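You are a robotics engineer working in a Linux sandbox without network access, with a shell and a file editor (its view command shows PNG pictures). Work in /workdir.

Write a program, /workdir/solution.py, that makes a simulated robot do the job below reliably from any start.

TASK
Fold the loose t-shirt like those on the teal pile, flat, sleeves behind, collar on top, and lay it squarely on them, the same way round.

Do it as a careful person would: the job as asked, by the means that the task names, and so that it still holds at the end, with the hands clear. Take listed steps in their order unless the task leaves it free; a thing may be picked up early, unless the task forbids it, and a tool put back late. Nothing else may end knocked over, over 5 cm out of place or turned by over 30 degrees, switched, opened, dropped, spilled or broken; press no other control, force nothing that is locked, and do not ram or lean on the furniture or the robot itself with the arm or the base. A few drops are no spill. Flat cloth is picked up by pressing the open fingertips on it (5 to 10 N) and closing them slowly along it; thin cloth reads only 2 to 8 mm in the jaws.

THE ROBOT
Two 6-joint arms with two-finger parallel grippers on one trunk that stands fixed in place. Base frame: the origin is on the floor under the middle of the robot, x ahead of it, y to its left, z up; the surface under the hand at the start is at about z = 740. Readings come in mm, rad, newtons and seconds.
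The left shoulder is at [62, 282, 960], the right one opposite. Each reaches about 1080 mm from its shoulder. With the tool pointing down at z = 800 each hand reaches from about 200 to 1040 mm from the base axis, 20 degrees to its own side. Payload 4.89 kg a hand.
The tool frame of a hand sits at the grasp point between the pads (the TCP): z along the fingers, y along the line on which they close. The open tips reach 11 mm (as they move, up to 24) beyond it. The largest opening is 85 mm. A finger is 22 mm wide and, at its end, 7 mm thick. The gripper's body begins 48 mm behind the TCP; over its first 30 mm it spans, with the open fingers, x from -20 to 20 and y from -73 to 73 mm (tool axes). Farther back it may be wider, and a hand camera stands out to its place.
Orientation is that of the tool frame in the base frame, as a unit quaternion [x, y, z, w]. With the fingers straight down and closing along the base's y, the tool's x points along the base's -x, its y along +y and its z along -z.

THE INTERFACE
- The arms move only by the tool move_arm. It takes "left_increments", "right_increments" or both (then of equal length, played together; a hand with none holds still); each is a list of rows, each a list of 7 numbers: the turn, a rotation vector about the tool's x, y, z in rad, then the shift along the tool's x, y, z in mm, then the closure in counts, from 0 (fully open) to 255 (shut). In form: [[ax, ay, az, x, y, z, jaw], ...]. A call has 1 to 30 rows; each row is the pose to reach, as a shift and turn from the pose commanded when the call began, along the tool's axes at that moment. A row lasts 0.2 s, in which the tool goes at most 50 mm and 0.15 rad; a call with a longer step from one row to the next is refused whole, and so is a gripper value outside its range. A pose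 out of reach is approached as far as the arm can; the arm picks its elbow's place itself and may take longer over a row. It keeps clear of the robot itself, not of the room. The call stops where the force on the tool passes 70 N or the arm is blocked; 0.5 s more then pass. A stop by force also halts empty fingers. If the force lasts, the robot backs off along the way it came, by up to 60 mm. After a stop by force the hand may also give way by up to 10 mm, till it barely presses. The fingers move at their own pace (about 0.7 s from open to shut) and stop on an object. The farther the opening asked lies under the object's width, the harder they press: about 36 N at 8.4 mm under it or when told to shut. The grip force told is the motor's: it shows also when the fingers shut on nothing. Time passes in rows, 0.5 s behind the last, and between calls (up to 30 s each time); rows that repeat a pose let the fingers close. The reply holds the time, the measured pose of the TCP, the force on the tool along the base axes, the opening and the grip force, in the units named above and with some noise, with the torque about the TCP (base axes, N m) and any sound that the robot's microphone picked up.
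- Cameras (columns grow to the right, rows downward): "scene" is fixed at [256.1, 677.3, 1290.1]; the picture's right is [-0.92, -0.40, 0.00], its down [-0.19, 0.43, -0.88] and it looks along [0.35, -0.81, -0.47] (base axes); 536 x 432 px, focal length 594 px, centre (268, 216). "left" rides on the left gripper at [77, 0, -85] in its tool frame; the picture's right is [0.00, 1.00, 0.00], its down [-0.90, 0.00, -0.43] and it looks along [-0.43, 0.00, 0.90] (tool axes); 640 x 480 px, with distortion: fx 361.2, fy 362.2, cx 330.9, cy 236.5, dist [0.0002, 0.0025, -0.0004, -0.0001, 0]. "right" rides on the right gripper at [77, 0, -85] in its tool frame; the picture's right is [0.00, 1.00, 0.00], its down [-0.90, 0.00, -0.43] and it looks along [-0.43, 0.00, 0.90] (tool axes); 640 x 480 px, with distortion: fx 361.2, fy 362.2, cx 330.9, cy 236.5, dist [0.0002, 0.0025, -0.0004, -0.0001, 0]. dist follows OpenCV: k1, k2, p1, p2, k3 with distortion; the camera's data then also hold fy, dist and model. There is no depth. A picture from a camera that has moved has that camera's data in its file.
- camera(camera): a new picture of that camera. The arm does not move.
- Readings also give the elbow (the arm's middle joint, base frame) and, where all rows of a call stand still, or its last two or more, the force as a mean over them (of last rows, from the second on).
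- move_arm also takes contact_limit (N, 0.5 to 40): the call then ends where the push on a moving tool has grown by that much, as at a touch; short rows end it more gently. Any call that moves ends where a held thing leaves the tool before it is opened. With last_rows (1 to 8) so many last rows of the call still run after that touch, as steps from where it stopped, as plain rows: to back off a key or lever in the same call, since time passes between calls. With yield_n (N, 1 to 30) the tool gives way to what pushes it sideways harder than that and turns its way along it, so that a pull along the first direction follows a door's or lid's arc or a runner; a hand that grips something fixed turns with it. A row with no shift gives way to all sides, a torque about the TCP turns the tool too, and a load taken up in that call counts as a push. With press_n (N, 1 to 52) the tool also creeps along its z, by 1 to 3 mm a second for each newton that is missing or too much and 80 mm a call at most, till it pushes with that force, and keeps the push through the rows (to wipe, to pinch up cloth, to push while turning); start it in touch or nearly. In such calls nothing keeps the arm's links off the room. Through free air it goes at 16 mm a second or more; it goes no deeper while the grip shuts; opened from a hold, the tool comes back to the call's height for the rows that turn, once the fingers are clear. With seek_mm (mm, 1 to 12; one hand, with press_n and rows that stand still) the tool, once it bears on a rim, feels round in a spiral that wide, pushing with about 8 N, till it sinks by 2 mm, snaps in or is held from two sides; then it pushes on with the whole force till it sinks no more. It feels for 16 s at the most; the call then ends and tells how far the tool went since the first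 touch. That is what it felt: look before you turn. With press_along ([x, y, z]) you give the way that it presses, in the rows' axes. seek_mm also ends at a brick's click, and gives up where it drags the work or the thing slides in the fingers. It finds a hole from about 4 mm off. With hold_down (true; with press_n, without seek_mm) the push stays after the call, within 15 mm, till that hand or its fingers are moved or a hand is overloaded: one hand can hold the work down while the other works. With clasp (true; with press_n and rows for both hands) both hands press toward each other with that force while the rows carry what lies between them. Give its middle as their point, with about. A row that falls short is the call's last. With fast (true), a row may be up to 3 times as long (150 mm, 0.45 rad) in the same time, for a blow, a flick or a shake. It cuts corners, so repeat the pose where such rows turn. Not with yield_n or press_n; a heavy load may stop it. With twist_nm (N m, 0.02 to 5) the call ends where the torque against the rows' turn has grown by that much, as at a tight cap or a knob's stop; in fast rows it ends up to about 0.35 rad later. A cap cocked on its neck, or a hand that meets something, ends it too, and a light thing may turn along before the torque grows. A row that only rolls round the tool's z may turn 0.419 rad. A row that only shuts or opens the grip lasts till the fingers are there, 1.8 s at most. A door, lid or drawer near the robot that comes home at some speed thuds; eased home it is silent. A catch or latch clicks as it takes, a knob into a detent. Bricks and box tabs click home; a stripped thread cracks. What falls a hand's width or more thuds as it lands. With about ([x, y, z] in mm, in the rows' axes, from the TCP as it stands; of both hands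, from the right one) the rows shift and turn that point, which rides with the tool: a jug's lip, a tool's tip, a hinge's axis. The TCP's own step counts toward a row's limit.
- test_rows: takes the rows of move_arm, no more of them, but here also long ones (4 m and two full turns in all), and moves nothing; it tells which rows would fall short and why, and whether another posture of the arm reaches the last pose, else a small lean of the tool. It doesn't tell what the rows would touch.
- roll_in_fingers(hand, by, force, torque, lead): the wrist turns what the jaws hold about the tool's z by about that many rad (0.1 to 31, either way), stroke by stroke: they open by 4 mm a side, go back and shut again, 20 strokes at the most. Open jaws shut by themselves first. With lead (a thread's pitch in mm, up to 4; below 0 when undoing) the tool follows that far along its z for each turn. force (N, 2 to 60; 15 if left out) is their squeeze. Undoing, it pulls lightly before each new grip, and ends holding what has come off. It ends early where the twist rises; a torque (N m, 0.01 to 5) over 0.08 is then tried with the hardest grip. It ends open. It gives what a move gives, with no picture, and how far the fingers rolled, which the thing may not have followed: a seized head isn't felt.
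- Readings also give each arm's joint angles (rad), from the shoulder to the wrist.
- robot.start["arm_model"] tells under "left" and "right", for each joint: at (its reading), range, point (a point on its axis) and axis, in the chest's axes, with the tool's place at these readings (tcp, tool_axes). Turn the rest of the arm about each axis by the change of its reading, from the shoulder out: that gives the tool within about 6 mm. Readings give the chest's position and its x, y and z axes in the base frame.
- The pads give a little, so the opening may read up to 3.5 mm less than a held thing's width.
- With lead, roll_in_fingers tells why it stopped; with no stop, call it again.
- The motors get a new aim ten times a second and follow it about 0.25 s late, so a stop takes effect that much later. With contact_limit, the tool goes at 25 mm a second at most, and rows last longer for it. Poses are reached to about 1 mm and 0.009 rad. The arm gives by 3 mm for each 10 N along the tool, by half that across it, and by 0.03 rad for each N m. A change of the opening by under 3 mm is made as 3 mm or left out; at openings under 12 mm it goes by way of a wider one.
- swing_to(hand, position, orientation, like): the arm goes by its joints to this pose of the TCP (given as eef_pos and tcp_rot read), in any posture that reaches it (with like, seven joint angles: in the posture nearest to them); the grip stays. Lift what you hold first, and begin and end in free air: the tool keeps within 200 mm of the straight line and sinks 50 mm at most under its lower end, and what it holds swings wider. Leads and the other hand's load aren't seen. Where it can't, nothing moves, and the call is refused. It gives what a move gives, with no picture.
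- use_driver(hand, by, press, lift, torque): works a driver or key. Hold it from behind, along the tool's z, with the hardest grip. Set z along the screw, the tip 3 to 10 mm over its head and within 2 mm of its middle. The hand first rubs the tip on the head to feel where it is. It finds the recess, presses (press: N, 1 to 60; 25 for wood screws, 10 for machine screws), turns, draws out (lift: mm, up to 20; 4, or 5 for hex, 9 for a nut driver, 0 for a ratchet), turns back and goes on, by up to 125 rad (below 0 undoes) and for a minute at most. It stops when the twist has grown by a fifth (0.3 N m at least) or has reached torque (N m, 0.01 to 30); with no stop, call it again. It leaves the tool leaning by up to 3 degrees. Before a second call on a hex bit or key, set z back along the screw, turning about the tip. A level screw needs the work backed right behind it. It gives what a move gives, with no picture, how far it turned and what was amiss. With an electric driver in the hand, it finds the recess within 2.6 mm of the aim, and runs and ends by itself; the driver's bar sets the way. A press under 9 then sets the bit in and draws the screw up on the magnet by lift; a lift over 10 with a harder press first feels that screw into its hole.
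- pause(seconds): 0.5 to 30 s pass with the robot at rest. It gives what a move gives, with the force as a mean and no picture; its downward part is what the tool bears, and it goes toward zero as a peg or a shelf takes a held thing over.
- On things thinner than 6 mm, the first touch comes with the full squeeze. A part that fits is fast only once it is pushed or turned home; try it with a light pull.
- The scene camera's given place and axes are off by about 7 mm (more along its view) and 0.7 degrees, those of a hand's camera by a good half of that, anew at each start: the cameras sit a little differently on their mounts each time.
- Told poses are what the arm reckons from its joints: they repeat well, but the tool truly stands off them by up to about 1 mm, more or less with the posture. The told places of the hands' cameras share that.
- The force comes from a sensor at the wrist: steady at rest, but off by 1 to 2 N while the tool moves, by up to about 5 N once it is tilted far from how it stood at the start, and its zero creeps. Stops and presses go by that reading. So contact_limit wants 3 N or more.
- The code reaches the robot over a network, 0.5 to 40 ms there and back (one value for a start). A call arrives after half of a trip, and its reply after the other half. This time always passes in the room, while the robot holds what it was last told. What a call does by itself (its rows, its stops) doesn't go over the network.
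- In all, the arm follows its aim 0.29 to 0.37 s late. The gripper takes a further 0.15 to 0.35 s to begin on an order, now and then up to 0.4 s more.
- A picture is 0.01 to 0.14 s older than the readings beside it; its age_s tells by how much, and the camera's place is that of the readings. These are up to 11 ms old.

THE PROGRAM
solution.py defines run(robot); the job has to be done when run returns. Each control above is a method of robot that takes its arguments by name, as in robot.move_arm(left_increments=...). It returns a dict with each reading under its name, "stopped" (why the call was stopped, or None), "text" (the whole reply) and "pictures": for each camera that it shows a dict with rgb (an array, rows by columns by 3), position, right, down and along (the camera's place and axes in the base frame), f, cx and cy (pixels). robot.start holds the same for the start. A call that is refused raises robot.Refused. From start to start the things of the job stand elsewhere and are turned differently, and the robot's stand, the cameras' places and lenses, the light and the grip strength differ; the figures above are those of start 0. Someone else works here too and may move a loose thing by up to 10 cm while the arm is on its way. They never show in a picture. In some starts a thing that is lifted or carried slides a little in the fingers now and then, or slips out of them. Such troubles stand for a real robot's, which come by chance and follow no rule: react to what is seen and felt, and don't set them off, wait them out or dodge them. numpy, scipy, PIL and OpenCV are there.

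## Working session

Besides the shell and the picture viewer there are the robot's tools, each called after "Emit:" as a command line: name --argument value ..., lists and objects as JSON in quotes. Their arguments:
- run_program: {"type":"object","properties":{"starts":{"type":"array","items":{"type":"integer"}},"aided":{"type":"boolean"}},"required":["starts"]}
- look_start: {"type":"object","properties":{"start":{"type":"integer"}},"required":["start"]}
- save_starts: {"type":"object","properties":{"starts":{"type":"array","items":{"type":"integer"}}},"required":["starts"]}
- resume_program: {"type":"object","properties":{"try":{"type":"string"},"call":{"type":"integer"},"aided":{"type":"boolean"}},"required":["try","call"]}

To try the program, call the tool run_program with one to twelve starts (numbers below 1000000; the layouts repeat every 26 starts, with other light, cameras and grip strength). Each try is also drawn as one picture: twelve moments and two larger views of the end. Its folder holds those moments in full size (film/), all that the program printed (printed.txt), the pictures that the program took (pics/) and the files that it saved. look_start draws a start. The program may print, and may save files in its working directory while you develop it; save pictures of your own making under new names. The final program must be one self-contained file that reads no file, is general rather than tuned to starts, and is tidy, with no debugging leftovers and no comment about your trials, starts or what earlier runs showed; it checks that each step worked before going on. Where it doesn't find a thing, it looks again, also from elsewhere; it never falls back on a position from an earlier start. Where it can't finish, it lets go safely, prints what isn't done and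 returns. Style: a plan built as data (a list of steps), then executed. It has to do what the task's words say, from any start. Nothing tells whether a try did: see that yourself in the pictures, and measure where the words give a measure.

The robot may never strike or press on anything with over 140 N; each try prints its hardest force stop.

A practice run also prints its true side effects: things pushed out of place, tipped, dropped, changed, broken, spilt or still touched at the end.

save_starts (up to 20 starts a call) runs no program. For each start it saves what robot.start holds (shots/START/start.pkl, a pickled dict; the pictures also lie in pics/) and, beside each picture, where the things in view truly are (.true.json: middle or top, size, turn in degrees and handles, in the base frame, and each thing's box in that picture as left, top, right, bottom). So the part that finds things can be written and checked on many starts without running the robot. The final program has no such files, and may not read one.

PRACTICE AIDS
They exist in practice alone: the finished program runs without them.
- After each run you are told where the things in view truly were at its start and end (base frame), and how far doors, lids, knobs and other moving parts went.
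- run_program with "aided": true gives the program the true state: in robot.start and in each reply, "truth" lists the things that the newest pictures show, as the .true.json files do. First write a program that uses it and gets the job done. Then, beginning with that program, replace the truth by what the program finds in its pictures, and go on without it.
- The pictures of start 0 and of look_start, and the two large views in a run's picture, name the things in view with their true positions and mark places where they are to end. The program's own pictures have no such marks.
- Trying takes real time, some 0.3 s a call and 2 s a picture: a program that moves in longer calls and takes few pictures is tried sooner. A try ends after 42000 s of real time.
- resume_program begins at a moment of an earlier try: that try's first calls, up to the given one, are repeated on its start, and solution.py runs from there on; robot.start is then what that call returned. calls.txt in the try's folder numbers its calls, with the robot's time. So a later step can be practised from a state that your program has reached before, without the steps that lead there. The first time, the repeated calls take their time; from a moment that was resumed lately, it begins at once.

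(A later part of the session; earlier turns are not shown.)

```bash
cd /workdir; ls runs | tr '\n' ' ' | cut -c1-3000; echo; cat dev/brief.py dev/trace.py dev/tops.py dev/hover.py dev/strip.py dev/tile.py dev/mockall.sh; cat dev/mock.py; ls runs/012_start109 runs/012_start109/pics | head -80; cat runs/012_start109/log.txt
```

```text
003_start2 004_start0 005_start0 006_start12 006_start38 006_start64 006_start90 007_start0 007_start1 007_start10 007_start11 007_start2 007_start3 007_start4 007_start5 007_start6 007_start7 007_start8 007_start9 008_start0 009_start12 009_start13 009_start14 009_start15 009_start16 009_start17 009_start18 009_start19 009_start20 009_start21 009_start22 009_start23 010_start0 010_start1 010_start10 010_start11 010_start2 010_start3 010_start4 010_start5 010_start6 010_start7 010_start8 010_start9 011_start100 011_start101 011_start102 011_start103 011_start104 011_start105 011_start106 011_start107 011_start96 011_start97 011_start98 011_start99 012_start108 012_start109 012_start110 012_start112 012_start113 012_start114 012_start115 012_start116 012_start117 012_start118 012_start119 012_start159 013_start0 

import sys,re,glob
run=sys.argv[1]
for d in sorted(glob.glob(f'/workdir/runs/{run}_start*'),key=lambda x:int(x.split('start')[1])):
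    out=[]; L=open(d+'/log.txt').read().split('\n'); prev=''
    for l in L:
        w=' '.join(f'{a}{b}/{float(c):.0f}' for a,b,c in re.findall(r'([LR])\[[^\]]*\] Fz\S+ w(\S+) g(\S+)',l))
        if l.startswith('variant'): out.append(l[8:].replace(', ',','))
        elif l.startswith(('fold','lay','check','smooth','turn')): out.append('\n   '+l.split(' t=')[0][5:16]+':')
        elif 'NOT ARRIVED' in l: out.append('!NA('+w+')')
        elif l.startswith('   move') : out.append('>'+w if not prev.startswith('   move') or not L[L.index(l)+1].startswith('   move') else '')
        elif l.startswith('   no:'): out.append('x')
        elif 'TRUE own' in l and len(out)>1: out.append('top'+re.search(r'top (\d+)',l).group(1))
        elif 'mismatch' in l and float(l.split()[1])>.08: out.append('mm'+l.split()[1])
        elif l.startswith('   #'): out.append(l[4:])
        prev=l
    print(d.split('start')[1],re.sub(' +',' ',' '.join(out)).replace('\n ',' ||' if len(sys.argv)<3 else '\n   '))
import sys,re,glob,ast,numpy as np
run=sys.argv[1]
for d in sorted(glob.glob(f'/workdir/runs/{run}_start*'),key=lambda x:int(x.split('start')[1])):
    L=open(d+'/log.txt').read().split('\n'); out=[]; on=False; tips=None
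    for l in L:
        if l.startswith('turn'): on=True
        if not on: continue
        if l.startswith(('lay','check')): out.append('||')
        if 'tips' in l: tips=l
        m=re.search(r'TRUE own (\[\[.*?\]\]) neck (\[.*?\]) top (\S+) box (\[\[.*?\]\])',l)
        if m:
            own,neck,box=(np.array(ast.literal_eval(m.group(i))) for i in(1,2,4)); top=float(m.group(3))
            if tips:
                h=float(tips.replace(']','').split()[-1]); tips=None
                if h>200 and out[-1][0]!='H': out.append('H(hem %d,%d neck %d; v %d,%d)'%(h-own[0,2],h-own[1,2],h-neck[2],own[0,1],own[1,1]))
                continue
            out.append('[hem %d,%d v%d,%d neck %d,%d box %d..%d %d..%d top %d]'%(own[0,0],own[1,0],own[0,1],own[1,1],*neck[:2],box[:,0].min(),box[:,0].max(),box[:,1].min(),box[:,1].max(),top))
    print(d.split('start')[1],' '.join(out))
import sys,cv2,numpy as np
cols=int(sys.argv[1]); sc=float(sys.argv[2]); ims=[]
for f in sys.argv[3:]:
    im=cv2.imread(f); im=cv2.resize(im,None,fx=sc,fy=sc,interpolation=cv2.INTER_AREA); cv2.putText(im,'/'.join(f.split('/')[-2:])[:-4],(3,im.shape[0]-6),0,.45,(0,0,255),1); ims.append(im)
H=max(i.shape[0] for i in ims);W=max(i.shape[1] for i in ims)
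ims=[cv2.copyMakeBorder(i,0,H-i.shape[0],0,W-i.shape[1],0) for i in ims]
while len(ims)%cols: ims.append(np.zeros_like(ims[0]))
cv2.imwrite('/workdir/dev/t.png',np.vstack([np.hstack(ims[i:i+cols]) for i in range(0,len(ims),cols)]))
# hover.py run step starts... : ortho views of the hover pictures with the fingertips' footprints
import sys,re,glob,json,cv2,numpy as np
run,step=sys.argv[1:3]; rows=[[],[]]
for s in sys.argv[3:]:
    d=f'/workdir/runs/{run}_start{s}'; L=open(d+'/log.txt').read(); L=L[L.index(step):]
    m=re.search(r'press 3  t=(\S+) (.*)',L); P={h:(np.array(p.split(),float),float(w)) for h,p,w in re.findall(r'([LR])\[([^\]]*)\] Fz\S+ w(\S+)',m.group(2))}
    g=dict(re.findall(r'([LR])\[[^\]]*\] Fz\S+ w(\S+)',re.search(r'move 3 (.*)',L[m.end():]).group(1)))
    for k,h in enumerate(('left','right')):
        p,w=P[h[0].upper()]; best=None
        for f in sorted(glob.glob(f'{d}/pics/*_{h}.json')):
            if 'true' in f: continue
            c=json.load(open(f)); pos=np.array(c['position'])
            if best is None and abs(np.linalg.norm(pos[:2]-p[:2])-77)<9 and 130<pos[2]-p[2]<175: best=(f,c)
        f,c=best; im=cv2.imread(f[:-4]+'png'); A=np.array([c['right'],c['down'],c['along']]); pos=np.array(c['position'])
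        ey=A[0]*(1 if A[0][0]>0 else -1); ey[2]=0; ey/=np.linalg.norm(ey); ev=np.cross([0,0,1],ey)
        a,b=np.mgrid[60:-60:-.5,60:-60:-.5]; X=np.r_[p[:2],745]+a[...,None]*ey+b[...,None]*ev; q=(X-pos)@A.T
        o=cv2.remap(im,np.float32(c['cx']+c['f']*q[...,0]/q[...,2]),np.float32(c['cy']+c['f']*q[...,1]/q[...,2]),1)
        o=np.clip(o*(130/np.percentile(o[...,1],40)),0,255).astype(np.uint8)
        for sg in(1,-1): cv2.rectangle(o,(120-22,int(120-sg*w)),(120+22,int(120-sg*(w+14))),(0,0,255),1)
        cv2.putText(o,f'{s} {h[0]} {g[h[0].upper()]}',(3,14),0,.5,(0,0,255),1); rows[k].append(o)
cv2.imwrite('/workdir/dev/t.png',np.vstack([np.hstack(r) for r in rows]))
# strip.py run k starts... : ortho of the right camera's k-th look from above, in the shirt's first frame
import sys,re,glob,json,cv2,numpy as np
run,k=sys.argv[1],int(sys.argv[2]); ims=[]
for s in sys.argv[3:]:
    d=f'/workdir/runs/{run}_start{s}'; L=open(d+'/log.txt').read(); m=re.search(r'find the shirt.*\n\s*\[([^\]]*)\] (\S+)',L); o=np.array(m.group(1).split(),float); a=np.radians(float(m.group(2)))
    ey=np.array([np.cos(a),np.sin(a),0]); ev=np.cross([0,0,1],ey); F=[]
    for f in sorted(glob.glob(f'{d}/pics/*_right.json')):
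        if 'true' in f: continue
        c=json.load(open(f)); pos=np.array(c['position'])
        if abs(pos[2]-1155)<12: F.append((f,c))
    f,c=F[k]; im=cv2.imread(f[:-4]+'png'); A=np.array([c['right'],c['down'],c['along']]); pos=np.array(c['position'])
    u,v=np.mgrid[510:200:-1.,125:-130:-1.]; q=(np.r_[o,750]+u[...,None]*ey+v[...,None]*ev-pos)@A.T
    g=cv2.remap(im,np.float32(c['cx']+c['f']*q[...,0]/q[...,2]),np.float32(c['cy']+c['f']*q[...,1]/q[...,2]),1)
    g=np.clip((g*(150/np.percentile(g[...,1],40))-150)*1.5+150,0,255).astype(np.uint8)
    for x in(20,230): g[::4,x]=(0,0,255)
    cv2.putText(g,s,(3,14),0,.5,(0,0,255),1); ims.append(g)
while len(ims)%6: ims.append(ims[0]*0)
cv2.imwrite('/workdir/dev/t.png',np.vstack([np.hstack(ims[i:i+6]) for i in range(0,len(ims),6)]))
import sys,cv2,numpy as np
# tile.py out cols width files...
out,cols,w=sys.argv[1],int(sys.argv[2]),int(sys.argv[3]); ims=[]
for f in sys.argv[4:]:
    im=cv2.imread(f); im=cv2.resize(im,(w,w*3//4),interpolation=cv2.INTER_AREA); cv2.putText(im,f.split('/')[-1][:-4],(3,14),0,.45,(0,0,255),1); ims.append(im)
while len(ims)%cols: ims.append(np.zeros_like(ims[0]))
cv2.imwrite(out,np.vstack([np.hstack(ims[i:i+cols]) for i in range(0,len(ims),cols)]))
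cd /workdir; (python3 dev/mock.py 0,1,2,3,4,5,6,7,8,9,10,11,12 > /tmp/a.txt 2>&1 & python3 dev/mock.py 13,14,15,16,17,18,19,20,21,22,23,24,25 > /tmp/b.txt 2>&1; wait); cat /tmp/a.txt /tmp/b.txt | cut -c1-160 | tail -32
for s in $(seq 0 25); do echo $s $(sed -n '/^turn/,$p' /tmp/m/000_start$s/log.txt | grep -E '#|no:' | sed 's/.*no:.*arms.*/A/; s/.*no:.*/x/; s/yaw.lean.reach//'); done
"""crude stand-in for the robot: catches coding errors only"""
import sys,json,glob,pickle,numpy as np,cv2,time
sys.path.insert(0,'/workdir/dev'); import kin
from scipy.spatial.transform import Rotation as Rot
def truth(s):
    T={}
    for f in glob.glob(f'/workdir/shots/{s%26}/pics/*.true.json'):
        for t in json.load(open(f))['things']: T[t['name'],t['centre'][2]>760]=t
    return T['teal t-shirt',False],T.get(('folded teal t-shirt',True))
def un(a): return np.array([np.cos(np.radians(a)),np.sin(np.radians(a))])
HALF=np.array([[0,182],[295,182],[280,220],[384,285],[456,160],[498,52],[488,32],[484,0]],float)
class Mock:
    class Refused(Exception): pass
    def __init__(s,n,fail=()):
        s.st=pickle.load(open(f'/workdir/shots/{n%26}/start.pkl','rb')); s.t=0; s.fail=set(fail); s.npinch=0
        s.p={h:np.array(s.st[h+'_eef_pos']) for h in('left','right')}; s.R={h:Rot.from_quat(s.st[h+'_tcp_rot']) for h in s.p}; s.w={h:85. for h in s.p}
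        s.q={h:kin.ARM[h].ik(s.p[h],s.R[h])[0] for h in s.p}; s.held={}; s.notes=[]
        t,pl=truth(n); c=np.array(t['own_corners'])[:,:2]; o=(c[0]+c[1])/2; d=np.array(t['neck'][:2])-o; d/=np.linalg.norm(d)
        m=np.zeros((600,600),np.uint8); cv2.fillPoly(m,[np.int32(np.vstack([HALF[:-1]*[1,-1],HALF[::-1]])+[0,300])],1); v,u=np.nonzero(m)
        s.uv=np.c_[u,v-300.]; s.pts=o+np.outer(u,d)+np.outer(v-300,[-d[1],d[0]]); s.h=2; s.front=False
        s.pile=(np.array(pl['centre'][:2]),pl['yaw']+90)
        s.start=s.read(); s.start['pictures']={h:s.camera(h)['pictures'][h] for h in s.p}
    def read(s,F=0):
        r={'stopped':None,'text':'','time_s':s.t}
        for h in s.p: r.update({h+'_eef_pos':s.p[h].round(1).tolist(),h+'_tcp_rot':s.R[h].as_quat().tolist(),h+'_gripper_width':max(s.w[h],3.2 if h in s.held else 0),h+'_contact_force':[0,0,F],h+'_finger_force':0})
        return r
    def camera(s,camera):
        h=camera if camera in s.p else 'left'; R=s.R[h]; pos=s.p[h]+R.apply([77,0,-85]); A=R.apply([[0,1,0],[-.9027,0,-.4304],[-.4304,0,.9027]])
        y,x=np.mgrid[:480,:640]; rays=np.stack([(x-320)/360,(y-240)/360,1+0*x],-1)@A
        at=lambda z:pos[:2]+rays[...,:2]*((z-pos[2])/np.minimum(rays[...,2],-.01))[...,None]
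        im=np.zeros((480,640,3),np.uint8)+np.uint8([180,170,150]); c,a=s.pile
        for z in(745,760,770,778):
            q=(at(z)-c)@np.array([un(a),un(a+90)]).T; k=(abs(q)<[118,103]).all(-1) if z<775 else (abs(q)<[112,98]).all(-1); im[k]=[40,110,105]
        im[((q[...,0]+30)/12)**2+(q[...,1]/55)**2<1]=220; im[(abs(q[...,0]+75)<8)&(abs(q[...,1])<60)]=200
        for sel,col in((slice(None),[40,110,105]),((abs(s.uv[:,0]-335)<12)&(abs(s.uv[:,1])<55)&s.front,220)):
            g=np.zeros((800,1000),np.uint8); i=np.int32(np.round((s.pts[sel]+[0,1000])/2)); g[i[:,0],i[:,1]]=1
            xy=(at(740+s.h)+[0,1000])/2; im[cv2.remap(g,np.float32(xy[...,1]),np.float32(xy[...,0]),cv2.INTER_NEAREST)>0]=col
        for yy in(-1,1):
            P=np.array([[xx,yy*(s.w[h]/2+d),zz] for xx in(-11,11) for d,zz in((0,24-13*(s.w[h]/85)**2),(7,24-13*(s.w[h]/85)**2),(0,-40),(35,-50))])-[77,0,-85]
            P=P@np.array([[0,1,0],[-.9027,0,-.4304],[-.4304,0,.9027]]).T; cv2.fillConvexPoly(im,cv2.convexHull(np.int32(P[:,:2]/P[:,2:]*360+[320,240])),(25,25,25))
        return {**s.read(),'pictures':{camera:dict(rgb=im,position=pos.tolist(),right=A[0].tolist(),down=A[1].tolist(),along=A[2].tolist(),f=360,cx=320,cy=240)}}
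    def poses(s,h,rows): return [(s.p[h]+s.R[h].apply(r[3:6]),s.R[h]*Rot.from_rotvec(r[:3]),85*(1-r[6]/255)) for r in rows]
    def check(s,inc,sub):
        q=dict(s.q); P={}
        for h,rows in inc.items():
            a=np.vstack([np.zeros(7),rows]); P[h]=s.poses(h,[a[i]+(a[i+1]-a[i])*k/sub for i in range(len(rows)) for k in range(1,sub+1)])
        for i in range(len(P[h])):
            for h in P:
                q[h],e=kin.ARM[h].ik(*P[h][i][:2],q[h])
                if e>2: return q,f'{h} short row {i//sub} reach {e:.0f}'
            if i%2==0:
                g=kin.gap(q['left'],q['right'])
                if g[0]<0: return q,f'short row {i//sub} arms {g}'
        return q,'every row is in reach'
    def test_rows(s,**k):
        inc={h:k[h+'_increments'] for h in s.p if h+'_increments' in k}
        if any(len(r)>30 for r in inc.values()): s.notes.append('test too long'); raise s.Refused('too many rows')
        return {'text':s.check(inc,2)[1]}
    def pause(s,seconds): s.t+=seconds; return s.read()
    def move_arm(s,press_n=None,**k):
        inc={h:k[h+'_increments'] for h in s.p if h+'_increments' in k}; assert len({len(r) for r in inc.values()})==1
        for h,rows in inc.items():
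            a=np.vstack([np.zeros(7),rows]); assert 0<len(rows)<=30 and (a[:,6]>=0).all() and (a[:,6]<=255).all(),a
            assert np.linalg.norm(np.diff(a[:,3:6],axis=0),axis=1).max()<=50,'shift'; R=Rot.from_rotvec(a[:,:3]); assert (R[:-1].inv()*R[1:]).magnitude().max()<=.15,'turn'
        s.q,msg=s.check(inc,1)
        if 'short' in msg: s.notes.append('t%.0f '%s.t+msg)
        s.t+=.2*len(rows)+.5; rel={}
        for h,rows in inc.items():
            w0=s.w[h]; s.p[h],s.R[h],s.w[h]=s.poses(h,rows)[-1]; s.q[h]=kin.ARM[h].ik(s.p[h],s.R[h],s.q[h])[0]; tip=(s.p[h]+s.R[h].apply([0,0,24]))[:2]
            if w0>1 and s.w[h]<1 and press_n:
                s.npinch+=1
                if s.npinch not in s.fail: s.held[h]=(tip,s.R[h])
            if w0<1 and s.w[h]>1 and h in s.held: rel[h]=(*s.held.pop(h),tip,s.R[h])
        if len(rel)==2 and s.front:
            (a,_,b,_),(c,_,d,_)=rel.values(); t=np.arctan2(*(d-b)[::-1])-np.arctan2(*(c-a)[::-1])
            s.pts=(s.pts-(a+c)/2)@np.array([[np.cos(t),np.sin(t)],[-np.sin(t),np.cos(t)]])+(b+d)/2
            if np.linalg.norm(s.pts.mean(0)-s.pile[0])<100: s.h=52
        elif len(rel)==2:
            a,_,b,_=min(rel.values(),key=lambda r:np.linalg.norm(r[0]-r[2])); n=(a-b)/np.linalg.norm(a-b); L=np.linalg.norm(a-b)
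            if L>30:
                d=(s.pts-(a+b)/2)@n+(7 if L<250 else 0); s.pts=s.pts-2*np.maximum(d,0)[:,None]*n; s.front=L>250; s.h=12 if s.front else 5
        elif len(rel)==1:
            a,Ra,b,Rb=[*rel.values()][0]; y=lambda R:np.arctan2(*R.apply([0,1,0])[1::-1]); t=y(Rb)-y(Ra)
            s.pts=(s.pts-a)@np.array([[np.cos(t),np.sin(t)],[-np.sin(t),np.cos(t)]])+b
            if np.linalg.norm(s.pts.mean(0)-s.pile[0])<100: s.h=52
        return s.read(press_n or 0)
if __name__=='__main__':
    import os; os.makedirs('/tmp/m',exist_ok=True); src=open('/workdir/solution.py').read()
    for n in map(int,sys.argv[1].split(',')):
        os.makedirs(f'/tmp/m/000_start{n}',exist_ok=True); os.chdir(f'/tmp/m/000_start{n}'); os.system('rm -f log.txt')
        g={}; exec(compile(src,'solution.py','exec'),g); m=Mock(n,map(int,sys.argv[2:])); g['run'](m); c,a=m.pile; q=(m.pts-c)@np.array([un(a),un(a+90)]).T
        print(n,'t=%.0f'%m.t,q.min(0).round(),q.max(0).round(),m.notes,flush=True)
runs/012_start109:
calls.txt
end.png
film
film.png
log.txt
look1.png
look2.png
look3.png
look4.png
pics
printed.txt
solution.py

runs/012_start109/pics:
000_left.json
000_left.png
000_right.json
000_right.png
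000_scene.json
000_scene.png
002_left.json
002_left.png
003_right.json
003_right.png
006_left.json
006_left.png
007_right.json
007_right.png
008_scene.json
008_scene.png
010_right.json
010_right.png
012_right.json
012_right.png
013_scene.json
013_scene.png
017_left.json
017_left.png
018_right.json
018_right.png
029_left.json
029_left.png
030_right.json
030_right.png
031_scene.json
031_scene.png
034_right.json
034_right.png
035_left.json
035_left.png
047_left.json
047_left.png
048_right.json
048_right.png
049_scene.json
049_scene.png
052_left.json
052_left.png
053_right.json
053_right.png
064_left.json
064_left.png
065_right.json
065_right.png
066_scene.json
066_scene.png
069_left.json
069_left.png
070_right.json
070_right.png
079_right.json
079_right.png
080_scene.json
080_scene.png
085_left.json
085_left.png
086_right.json
086_right.png
087_scene.json
variant (24, 7) (28, 7) 30 | 22 (32, 13) 0 8 0 | low (36, -3)
find the shirt t=0.0  
   [285.9  -3.6] -5.5 [  0.  181.6 295.  182.8 279.4 220.2 383.2 285.8 454.5 163.7 498.   51.9 488.7  32.  484.8   0. ]
   TRUE own [[3, -183, 2], [3, 182, 2], [389, 275, 3], [390, -275, 3]] neck [486, 0, 2] top 7.0 box [[3, -183], [390, -275], [389, 275], [3, 182]] open 1.0
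   real 30
find the pile t=5.6  
   [ 430.9 -450. ] 12.5 [238.1 207.1  44. ] wall -790.0409672093151
   TRUE own [[-99, 292, 2], [14, 639, 2], [410, 609, 3], [241, 86, 3]] neck [418, 317, 2] top 7.0 box [[-99, 292], [241, 86], [410, 609], [14, 639]] open 1.0
   TRUE pile [1, 2, 31] -0.5
   real 16
fold the left side in t=10.4  
   mismatch 0.01
   mismatch 0.00
   press 3  t=18.4 L[648. 199. 766.] Fz6.3 w24.4 g0.7 R[324. 154. 765.] Fz9.3 w28.9 g1.0 
   press 6  t=20.3 L[653. 192. 767.] Fz6.4 w4.1 g7.0 R[322. 142. 766.] Fz5.8 w3.3 g35.8 
   move 3  t=21.5 L[649. 155. 825.] Fz0.1 w4.1 g6.2 R[321. 128. 788.] Fz0.3 w3.3 g35.5 
   move 9  t=23.9 L[631. -38. 780.] Fz-0.1 w4.1 g5.3 R[314.  58. 780.] Fz0.3 w3.3 g35.4 
   TRUE own [[0, -177, 2], [5, 56, 25], [384, -24, 12], [388, -268, 2]] neck [480, 8, 2] top 28.0 box [[0, -177], [388, -268], [468, 111], [-1, 105]] open 0.81
   sides [-175.8  106.2] [-171.2  112.2] [-172.8  112.2] [-253.8  113.7] [-169.7  112.2] ends [ -1.2 478.7] [ -1.3 483.2] [  1.7 477.2] [  1.8 489.2] [  1.7 453.2]
   real 688
fold the right side in t=30.9  
   mismatch 0.00
   mismatch 0.03
   press 3  t=37.6 R[ 602. -264.  766.] Fz6.9 w24.4 g0.5 L[ 291. -160.  766.] Fz7.1 w28.9 g0.2 
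   press 6  t=39.4 R[ 609. -257.  766.] Fz7.6 w4.1 g12.2 L[ 292. -150.  767.] Fz3.8 w3.7 g35.9 
   move 3  t=40.7 R[ 611. -221.  826.] Fz-0.7 w4.1 g11.8 L[ 292. -134.  788.] Fz0.1 w3.7 g36.3 
   move 9  t=43.1 R[628. -28. 785.] Fz-0.5 w3.7 g11.2 L[299. -64. 784.] Fz0.7 w3.3 g35.6 
   TRUE own [[6, -61, 25], [8, 52, 25], [386, -35, 9], [394, 14, 20]] neck [483, -7, 2] top 36.0 box [[1, -106], [467, -110], [474, 96], [3, 100]] open 0.57
   sides [-105.2  101.8] [-112.7  104.7] [-112.8  103.2] [-111.3  103.2] [-111.3  100.2] ends [  3.2 481.8] [  3.2 492.2] [  4.7 480.2] [  4.7 486.2] [  1.7 457.7]
   real 826
fold the collar end onto the hem t=49.4  
   mismatch 0.00
   mismatch 0.02
   press 3  t=54.4 L[741.  40. 767.] Fz7.7 w32.9 g1.0 R[ 714. -133.  767.] Fz9.3 w32.9 g1.1 
   press 6  t=56.2 L[728.  40. 768.] Fz7.2 w4.1 g36.2 R[ 701. -131.  768.] Fz8.2 w2.2 g13.4 
   move 3  t=57.4 L[698.  44. 837.] Fz0.2 w4.1 g35.9 R[ 671. -129.  834.] Fz0.3 w2.2 g12.1 
   move 15  t=61.1 L[332.  79. 788.] Fz0.9 w3.7 g36.0 R[326. -94. 789.] Fz0.3 w2.2 g12.2 
   real 577
turn the folded shirt t=64.2  
   TRUE own [[-117, -31, 17], [-107, 63, 13], [17, 51, 17], [23, -60, 9]] neck [-107, 3, 6] top 41.0 box [[-128, -90], [102, -110], [115, 103], [-108, 117]] open 0.29
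   sides [-108.2  115.2] [-112.8  110.8] [-115.8  109.2] ends [-108.2  116.8] [-112.8  116.8] [-115.8  116.8] [-120.2  113.8] [-124.8  107.8]
   mismatch 0.00
   mismatch 0.00
   press 3  t=70.9 L[508.  57. 773.] Fz2.6 w35.9 g0.0 R[500. -94. 773.] Fz3.3 w35.9 g0.0 
   press 3  t=72.2 L[508.  56. 771.] Fz6.0 w35.9 g0.3 R[501. -93. 772.] Fz4.9 w35.9 g0.6 
   press 6  t=74.7 L[492.  58. 773.] Fz8.3 w7.0 g28.6 R[484. -93. 773.] Fz6.3 w8.1 g17.5 
   move 2  t=75.8 L[492.  58. 795.] Fz-0.4 w6.7 g27.3 R[484. -94. 795.] Fz-0.3 w7.8 g15.5 
   # tilt 10 yaw/lean/reach [-3.  0.  0.]
   move 19  t=80.2 L[414. 218. 781.] Fz0.9 w6.3 g25.5 R[567. 226. 782.] Fz0.5 w7.8 g15.2 
   tips [491. 222.  18.]
   TRUE own [[-209, -39, 18], [-204, 54, 16], [-77, 51, 17], [-66, -60, 9]] neck [-193, -5, 6] top 40.0 box [[6, 109], [-209, 108], [-215, -100], [6, -104]] open 0.27
   TRUE own [[46, -114, 18], [-47, -114, 16], [-52, 13, 17], [58, 30, 9]] neck [12, -100, 6] top 34.0 box [[-114, 105], [-101, -122], [108, -117], [96, 120]] open 0.28
   sides [-124.8  110.8] [-114.2  118.2] [-112.8  119.8] ends [-108.2   97.2] [-108.2  101.8] [-108.2  104.8] [-106.8  109.2] [-105.2  106.2]
   real 927
lay the shirt on the pile t=86.4  
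   mismatch 0.03
   mismatch 0.00
   press 3  t=92.2 L[564. 236. 772.] Fz5.7 w35.9 g0.4 R[414. 229. 772.] Fz4.5 w36.6 g0.1 
   press 6  t=94.7 L[565. 220. 773.] Fz10.9 w8.1 g31.0 R[414. 215. 772.] Fz8.3 w5.9 g25.4 
   move 2  t=95.8 L[565. 220. 794.] Fz-0.6 w7.0 g28.9 R[414. 213. 794.] Fz-0.6 w5.9 g24.4 
   move 11  t=98.6 L[ 568.  160. 1058.] Fz-0.7 w7.0 g28.5 R[ 416.  154. 1058.] Fz-0.1 w5.9 g24.6 
   tips [492. 157. 295.]
   TRUE own [[13, 53, 73], [6, -37, 66], [5, -46, 199], [-10, 68, 219]] neck [12, 5, 104] top 320.0 box [[-7, -107], [54, -98], [53, 104], [-13, 101]] open 0.09
   move 26  t=104.5 L[ 547. -344. 1057.] Fz0.2 w6.7 g28.0 R[ 580. -495. 1057.] Fz-0.1 w5.5 g24.1 
   tips [ 568. -419.  294.]
   TRUE own [[14, 44, 71], [6, -40, 64], [6, -48, 196], [-8, 64, 216]] neck [3, 5, 105] top 319.0 box [[-9, 100], [-7, -108], [59, -94], [65, 89]] open 0.09
   # tilt 10 yaw/lean/reach [193.  10.   5.]
   move 6  t=106.4 L[ 444. -367.  971.] Fz0.2 w6.7 g27.8 R[ 477. -518.  971.] Fz0.4 w5.5 g24.3 
   move 8  t=108.7 L[ 323. -395.  827.] Fz0.7 w6.7 g27.8 R[ 357. -544.  827.] Fz0.9 w5.5 g24.1 
   tips [ 334. -472.   64.]
   TRUE own [[209, 57, 52], [217, -44, 56], [91, -52, 58], [62, 62, 50]] neck [181, 8, 47] top 88.0 box [[-9, 101], [-3, -109], [221, -98], [206, 120]] open 0.28
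   real 1146
check the pile t=111.2  
   TRUE own [[110, 58, 52], [116, -44, 56], [-9, -52, 59], [-36, 63, 50]] neck [82, 9, 47] top 75.0 box [[-130, 100], [-115, -110], [122, -98], [108, 121]] open 0.3
   real 22
```

View /workdir/start0/pics/000_scene.png

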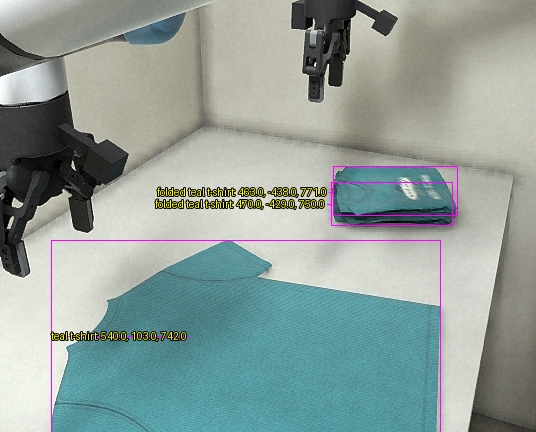

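```bash
cd /workdir; python3 dev/tops.py 4 1.0 runs/012_start{109,110,112,113,114,115,116,117,118,119,159}/end.png; python3 dev/trace.py 012; python3 dev/brief.py 012; ls runs/012_start109/film; cat shots/0/pics/000_scene.true.json | head -120
```

```text
108 [hem -69,-68 v-54,50 neck -78,-9 box -78..159 -113..123 top 34] H(hem 222,214 neck 207; v -50,47) [hem -48,62 v100,83 neck 1,99 box -117..114 -129..104 top 31] ||
109 [hem -117,-107 v-31,63 neck -107,3 box -128..115 -110..117 top 41] [hem 46,-47 v-114,-114 neck 12,-100 box -114..108 -122..120 top 34] || H(hem 222,229 neck 191; v 53,-37) || [hem 110,116 v58,-44 neck 82,9 box -130..122 -110..121 top 75]
110 [hem -115,-114 v-56,38 neck -118,-12 box -120..110 -109..107 top 45] H(hem 241,226 neck 206; v -35,61) [hem -37,72 v121,94 neck 10,101 box -111..137 -130..119 top 37] || H(hem 246,229 neck 206; v 42,-62) || [hem 133,112 v49,-74 neck 98,-11 box -125..129 -120..107 top 79]
112 [hem -109,-115 v-51,48 neck -11,17 box -127..121 -118..122 top 59] H(hem 207,208 neck 191; v -23,90) [hem -19,100 v97,99 neck 2,90 box -109..141 -125..110 top 37] || H(hem 195,220 neck 184; v 25,-67) || [hem 85,113 v1,-77 neck 85,1 box -127..110 -116..101 top 75]
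113 [hem -82,-60 v-19,68 neck -52,11 box -97..171 -124..124 top 41] [hem -21,66 v119,107 neck 6,88 box -103..123 -122..128 top 37] || H(hem 214,212 neck 168; v 27,-47) || [hem 104,102 v5,-43 neck 60,0 box -129..119 -109..103 top 77]
114 [hem -76,-69 v-18,67 neck -58,-1 box -85..154 -90..130 top 49] H(hem 244,236 neck 183; v -13,62) [hem -94,74 v108,112 neck -10,86 box -105..138 -119..116 top 48] || H(hem 238,235 neck 176; v 42,-50) || [hem 124,120 v26,-58 neck 51,17 box -132..130 -120..92 top 78]
115 [hem -112,-114 v-56,57 neck -106,-13 box -120..114 -109..120 top 39] [hem -41,75 v120,109 neck 5,107 box -117..126 -116..128 top 36] || H(hem 227,229 neck 195; v 47,-64) || [hem 123,126 v50,-68 neck 96,-12 box -116..126 -114..111 top 74]
116 [hem -111,-113 v-49,52 neck -68,5 box -119..124 -103..120 top 49] H(hem 238,238 neck 194; v -55,54) [hem -67,76 v124,118 neck 2,94 box -117..127 -122..123 top 34] || H(hem 244,252 neck 200; v 62,-90) || [hem 127,122 v54,-111 neck 85,3 box -121..127 -111..115 top 75]
117 [hem -25,-26 v-29,55 neck -25,4 box -34..207 -94..120 top 37] [hem -29,55 v123,116 neck 4,118 box -108..111 -106..133 top 34] || H(hem 239,234 neck 208; v 41,-52) || [hem 113,113 v67,-53 neck 100,0 box -119..113 -105..120 top 75]
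118 [hem -35,-22 v-38,85 neck -17,2 box -48..207 -132..129 top 33] H(hem 242,210 neck 184; v -24,83) [hem -38,76 v109,98 neck 5,84 box -118..138 -128..99 top 41] || H(hem 232,204 neck 173; v 43,-64) || [hem 120,94 v38,-56 neck 71,3 box -131..127 -117..112 top 73]
119 [hem -121,-111 v-44,72 neck -1,13 box -130..115 -109..126 top 58] [hem -37,76 v118,110 neck 18,-8 box -104..130 -121..128 top 56] || H(hem 231,209 neck 183; v 34,-76) || [hem 121,100 v38,-88 neck 79,7 box -126..129 -112..102 top 79]
159 [hem -71,-63 v-36,57 neck -76,-2 box -81..153 -115..115 top 33] [hem 42,-54 v-116,-112 neck 8,-121 box -113..105 -123..106 top 32] || H(hem 231,225 neck 212; v 37,-57) || [hem 116,113 v32,-58 neck 104,-8 box -116..123 -114..106 top 80]
108 (24,7) (28,7) 30 | 24 (32,8) 7 8 0 | hang (36,-3)  ||the left si: >L3.6/23 R3.6/23 >L3.1/23 R3.6/23 top30  ||the right s: >R3.6/23 L4.4/8 >R3.6/23 L4.4/7 top37  ||the collar : x >L6.1/14 R2.3/23 >L5.2/22 R2.3/22  ||the folded : top34 >L7.6/17 R7.1/20 >L7.6/16 R7.1/20 top271 >L7.1/16 R6.7/19 top270 tilt 10 yaw/lean/reach [-93. 0. 0.] >L7.1/16 R6.7/19 >L7.1/16 R6.7/19 top41 top31  ||he shirt on: x x x x x x x x x x x x x x x x x x x x
109 (24,7) (28,7) 30 | 22 (32,13) 0 8 0 | low (36,-3)  ||the left si: >L4.1/6 R3.3/36 >L4.1/5 R3.3/35 top28  ||the right s: >R4.1/12 L3.7/36 >R3.7/11 L3.3/36 top36  ||the collar : >L4.1/36 R2.2/12 >L3.7/36 R2.2/12  ||the folded : top41 >L6.7/27 R7.8/16 tilt 10 yaw/lean/reach [-3. 0. 0.] >L6.3/26 R7.8/15 top40 top34  ||he shirt on: >L7.0/29 R5.9/24 >L7.0/28 R5.9/25 top320 >L6.7/28 R5.5/24 top319 tilt 10 yaw/lean/reach [193. 10. 5.] >L6.7/28 R5.5/24 >L6.7/28 R5.5/24 top88  ||the pile: top75
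110 (24,7) (28,7) 30 | 24 (32,9) 0 9 0 | hang (30,-4)  ||the left si: >L3.3/34 R3.6/34 >L3.3/35 R3.3/35 top26  ||the right s: >R3.9/9 L3.6/34 >R3.9/9 L3.6/34 top30  ||the collar : >L4.5/35 R2.1/6 >L3.9/35 R2.1/6  ||the folded : top45 >L6.9/19 R6.0/8 >L6.9/19 R6.0/7 top269 >L6.3/18 R5.7/5 top268 tilt 10 yaw/lean/reach [-93. 0. 0.] >L6.3/17 R5.7/5 >L6.3/18 R5.7/5 top38 top37  ||he shirt on: x x >L3.6/35 R5.1/35 >L3.6/35 R5.1/35 top312 >L3.6/34 R4.8/36 top310 tilt 10 yaw/lean/reach [-163. 25. 12.] >L3.6/35 R4.8/35 >L3.3/35 R4.8/35 top81  ||the pile: top79
112 (24,7) (28,7) 30 | 22 (32,13) 0 8 30 | hang (40,3)  ||the left si: >L4.5/6 R3.5/30 >L3.8/4 R3.5/31 top26  ||the right s: x >L3.2/31 R3.5/31 >L3.2/30 R3.5/31 top28  ||the collar : >L3.8/31 R2.6/8 >L3.8/30 R2.6/8  ||the folded : top59 >L6.7/19 R7.0/14 >L6.7/18 R7.0/14 top272 >L6.4/18 R6.7/13 top270 tilt 10 yaw/lean/reach [-93. 0. 0.] >L6.4/18 R6.7/13 >L6.4/18 R6.7/13 top40 top37  ||he shirt on: >L7.7/26 R7.0/19 >L7.7/27 R7.0/19 top319 >L7.0/25 R6.7/18 top319 tilt 10 yaw/lean/reach [-185. 10. 5.] >L7.0/26 R6.7/18 >L7.0/26 R6.7/19 top90  ||the pile: top75
113 (24,7) (28,7) 30 | 24 (32,9) 0 9 30 | low (40,3)  ||the left si: >L4.0/10 R4.4/8 >L4.0/9 R4.0/8 top26  ||the right s: x >L4.0/11 R3.6/29 >L3.6/10 R3.6/30 top31  ||the collar : x >L3.2/3 R2.4/30 >L2.4/30 R2.4/30  ||the folded : top41 >L7.6/25 R6.4/17 tilt 10 yaw/lean/reach [-9. 0. 0.] >L6.8/24 R6.0/17 top42 top37  ||he shirt on: x x >L7.2/24 R7.6/22 >L7.2/24 R7.6/22 top328 >L7.2/24 R7.6/21 top327 tilt 10 yaw/lean/reach [-175. 25. 12.] >L7.2/23 R7.6/21 >L7.2/23 R7.2/20 top99  ||the pile: top77
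114 (24,6) (27,7) 20 | 24 (32,8) 7 8 0 | hang (36,-3)  ||the left si: >L3.2/34 R4.3/6 >L2.7/35 R4.3/4 top28  ||the right s: >R3.2/35 L4.1/5 >R3.2/35 L4.1/4 top38  ||the collar : x >L5.9/8 R1.6/35 >L4.1/35 R1.6/35  ||the folded : top49 mm0.09 >L5.9/20 R5.9/24 >L5.9/20 R5.9/24 top267 >L5.1/35 R4.3/35 top265 tilt 10 yaw/lean/reach [-93. 0. 0.] >L5.1/35 R4.3/35 >L5.1/35 R4.3/35 top51 top48  ||he shirt on: x x x x mm0.12 mm0.09 >L7.6/28 R5.9/12 >L7.6/27 R5.9/12 top319 >L7.3/27 R5.9/11 top319 tilt 10 yaw/lean/reach [-182. 25. 22.] >L7.3/27 R5.1/35 >L7.3/27 R4.9/35 top88  ||the pile: !NA(L85.3/0 R84.8/0) top78
115 (24,6) (27,7) 20 | 22 (32,13) 0 8 0 | low (36,-3)  ||the left si: >L4.4/5 R3.1/43 >L4.1/4 R3.1/43 top32  ||the right s: >R2.7/43 L2.7/43 >R2.7/43 L2.7/43 top40  ||the collar : >L2.4/39 R3.1/7 >L2.4/38 R3.1/7  ||the folded : top39 >L3.7/43 R5.4/28 tilt 10 yaw/lean/reach [7. 0. 0.] >L3.7/42 R5.1/26 top34 top36  ||he shirt on: >L7.1/8 R7.1/6 >L7.1/8 R7.1/6 top300 tilt 10 yaw/lean/reach [-93. 0. 0.] >L6.8/6 R6.8/6 top300 tilt 10 yaw/lean/reach [-177. 10. 5.] >L6.8/6 R6.8/5 >L6.8/7 R7.1/6 top74  ||the pile: top74
116 (24,6) (27,7) 20 | 24 (32,9) 0 9 0 | hang (30,-4)  ||the left si: >L4.0/12 R4.4/9 >L3.6/11 R4.0/8 top26  ||the right s: >R4.0/11 L3.6/31 >R3.6/10 L3.6/30 top30  ||the collar : >L2.4/31 R1.6/31 >L2.4/31 R1.6/31  ||the folded : top49 >L4.4/30 R6.8/14 >L4.4/31 R6.8/14 top268 >L4.0/29 R6.4/13 top265 tilt 10 yaw/lean/reach [-93. 0. 0.] >L4.0/29 R6.4/13 >L4.0/30 R6.4/13 top36 top34  ||he shirt on: x x >L6.4/25 R3.2/31 >L6.4/26 R3.2/31 top313 >L6.0/25 R2.8/31 top311 tilt 10 yaw/lean/reach [-150. 25. 12.] >L6.0/25 R2.8/31 >L6.0/24 R2.8/32 top82  ||the pile: top75
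117 (24,6) (27,7) 20 | 24 (32,8) 7 8 30 | low (30,-4)  ||the left si: >L2.7/38 R3.1/38 >L2.7/38 R3.1/38 top36  ||the right s: >R4.4/4 L3.1/38 >R2.7/38 L3.1/38 top38  ||the collar : x x >L4.8/38 R2.0/38 >L4.4/38 R2.0/38  ||the folded : top37 >L6.8/9 R5.1/23 tilt 10 yaw/lean/reach [4. 0. 0.] >L6.5/7 R4.1/38 top35 top34  ||he shirt on: x x x x x x x x x x >L6.5/7 R6.8/7 >L6.5/6 R6.8/7 top309 >L5.4/4 R6.5/5 top309 tilt 10 yaw/lean/reach [-188. 10. 5.] >L4.1/38 R6.5/5 >L3.7/37 R4.4/38 top78  ||the pile: !NA(L85.3/0 R85.3/0) top75
118 (24,6) (27,7) 20 | 22 (32,13) 0 8 30 | hang (40,3)  ||the left si: >L4.0/7 R3.2/4 >L4.0/6 R2.9/3 top23  ||the right s: >R3.6/28 L3.6/23 >R3.2/28 L3.6/24 top31  ||the collar : x x >L2.9/6 R2.2/27 >L2.9/6 R2.2/28  ||the folded : top33 mm0.10 >L7.9/24 R6.5/16 >L7.9/24 R6.5/16 top271 >L7.6/23 R5.0/28 top271 tilt 10 yaw/lean/reach [-93. 0. 0.] >L7.6/23 R5.0/28 >L7.6/23 R5.0/28 top41 top41  ||he shirt on: >L7.6/21 R7.9/26 >L7.6/21 R7.9/26 top315 >L7.2/20 R7.9/26 top316 tilt 10 yaw/lean/reach [-168. 10. 5.] >L7.2/20 R7.9/26 >L7.2/20 R7.9/26 top85  ||the pile: top73
119 (24,6) (27,7) 20 | 24 (32,9) 0 9 30 | low (40,3)  ||the left si: >L4.4/3 R3.6/25 >L2.9/31 R3.6/25 top24  ||the right s: >R4.8/3 L2.9/27 >R3.2/32 L2.5/25 top32  ||the collar : x x >L2.1/26 R0.0/25 >L2.1/27 R0.0/25 top28 x >L3.6/31 R0.0/25 >L3.6/30 R0.0/25 top31 >L4.8/30 R3.6/31 >L4.4/30 R3.6/31  ||the folded : top58 >L7.2/21 R7.6/18 tilt 10 yaw/lean/reach [-5. 0. 0.] >L6.8/22 R7.2/16 top55 top56  ||he shirt on: x x >L7.6/17 R7.6/27 >L7.6/17 R7.6/28 top318 >L7.2/16 R7.2/26 top316 tilt 10 yaw/lean/reach [-192. 25. 12.] >L7.2/16 R7.2/26 >L7.2/16 R7.2/25 top88  ||the pile: top79
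159 (24,7) (28,7) 30 | 24 (32,8) 7 8 30 | low (30,-4)  ||the left si: >L3.1/29 R3.6/29 >L3.1/29 R3.6/29 top30  ||the right s: >R3.1/29 L4.8/2 >R3.1/28 L3.6/28 top43  ||the collar : x >L4.8/19 R1.9/29 >L4.3/18 R1.9/29  ||the folded : top33 >L4.3/29 R4.1/29 tilt 10 yaw/lean/reach [-2. 0. 0.] >L4.1/29 R3.6/29 top35 top32  ||he shirt on: x x x x x x x x >L6.7/6 R6.5/8 >L6.7/7 R6.5/8 top311 >L6.0/4 R4.3/29 top304 tilt 10 yaw/lean/reach [158. 60. 30.] >L5.5/4 R4.3/29 >L3.6/29 R3.6/28 top78  ||the pile: top80
00_0s.png
01_11s.png
02_22s.png
03_36s.png
04_50s.png
05_63s.png
06_80s.png
07_86s.png
08_99s.png
09_105s.png
10_109s.png
11_118s.png
{"time_s": 0.0, "things": [{"name": "teal t-shirt", "centre": [540.0, 103.0, 742.0], "corners": [[256.0, 246.0, 742.0], [310.0, -115.0, 742.0], [706.0, -150.0, 743.0], [625.0, 393.0, 743.0]], "top_z": 747.0, "own_corners": [[310.0, -115.0, 742.0], [256.0, 246.0, 742.0], [625.0, 393.0, 743.0], [706.0, -150.0, 743.0]], "lies_open": 1.0, "neck": [761.0, 136.0, 742.0], "box": [51, 240, 440, 432]}, {"name": "folded teal t-shirt", "centre": [463.0, -438.0, 771.0], "size": [215.0, 244.0, 21.0], "yaw": -67.0, "tilt": 0, "foot_top_z": [761.0, 781.0], "box": [333, 166, 457, 215]}, {"name": "folded teal t-shirt", "centre": [470.0, -429.0, 750.0], "size": [215.0, 244.0, 21.0], "yaw": -69.0, "tilt": 0, "foot_top_z": [738.0, 762.0], "box": [331, 182, 452, 225]}]}
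```

View /workdir/dev/t.png

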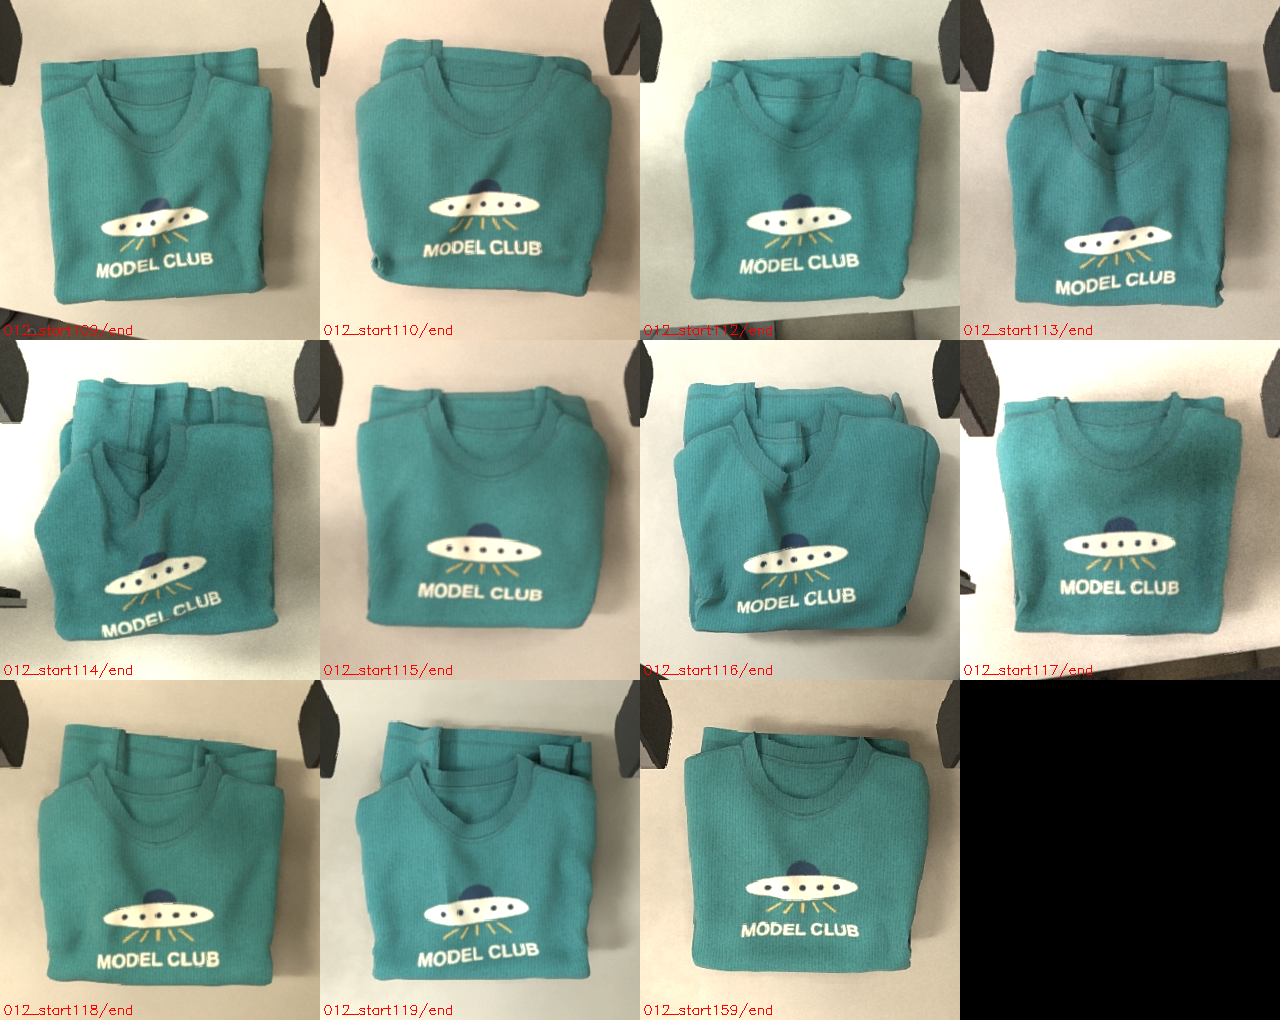

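```bash
cd /workdir; python3 dev/tops.py 6 0.66 runs/012_start{108,109,110,112,113,114,115,116,117,118,119,159}/look2.png; cp dev/t.png dev/t1.png; python3 dev/hover.py 012 'fold the collar' 108 109 110 114 116 117 159; cp dev/t.png dev/t2.png
```

```text
(no output)
```

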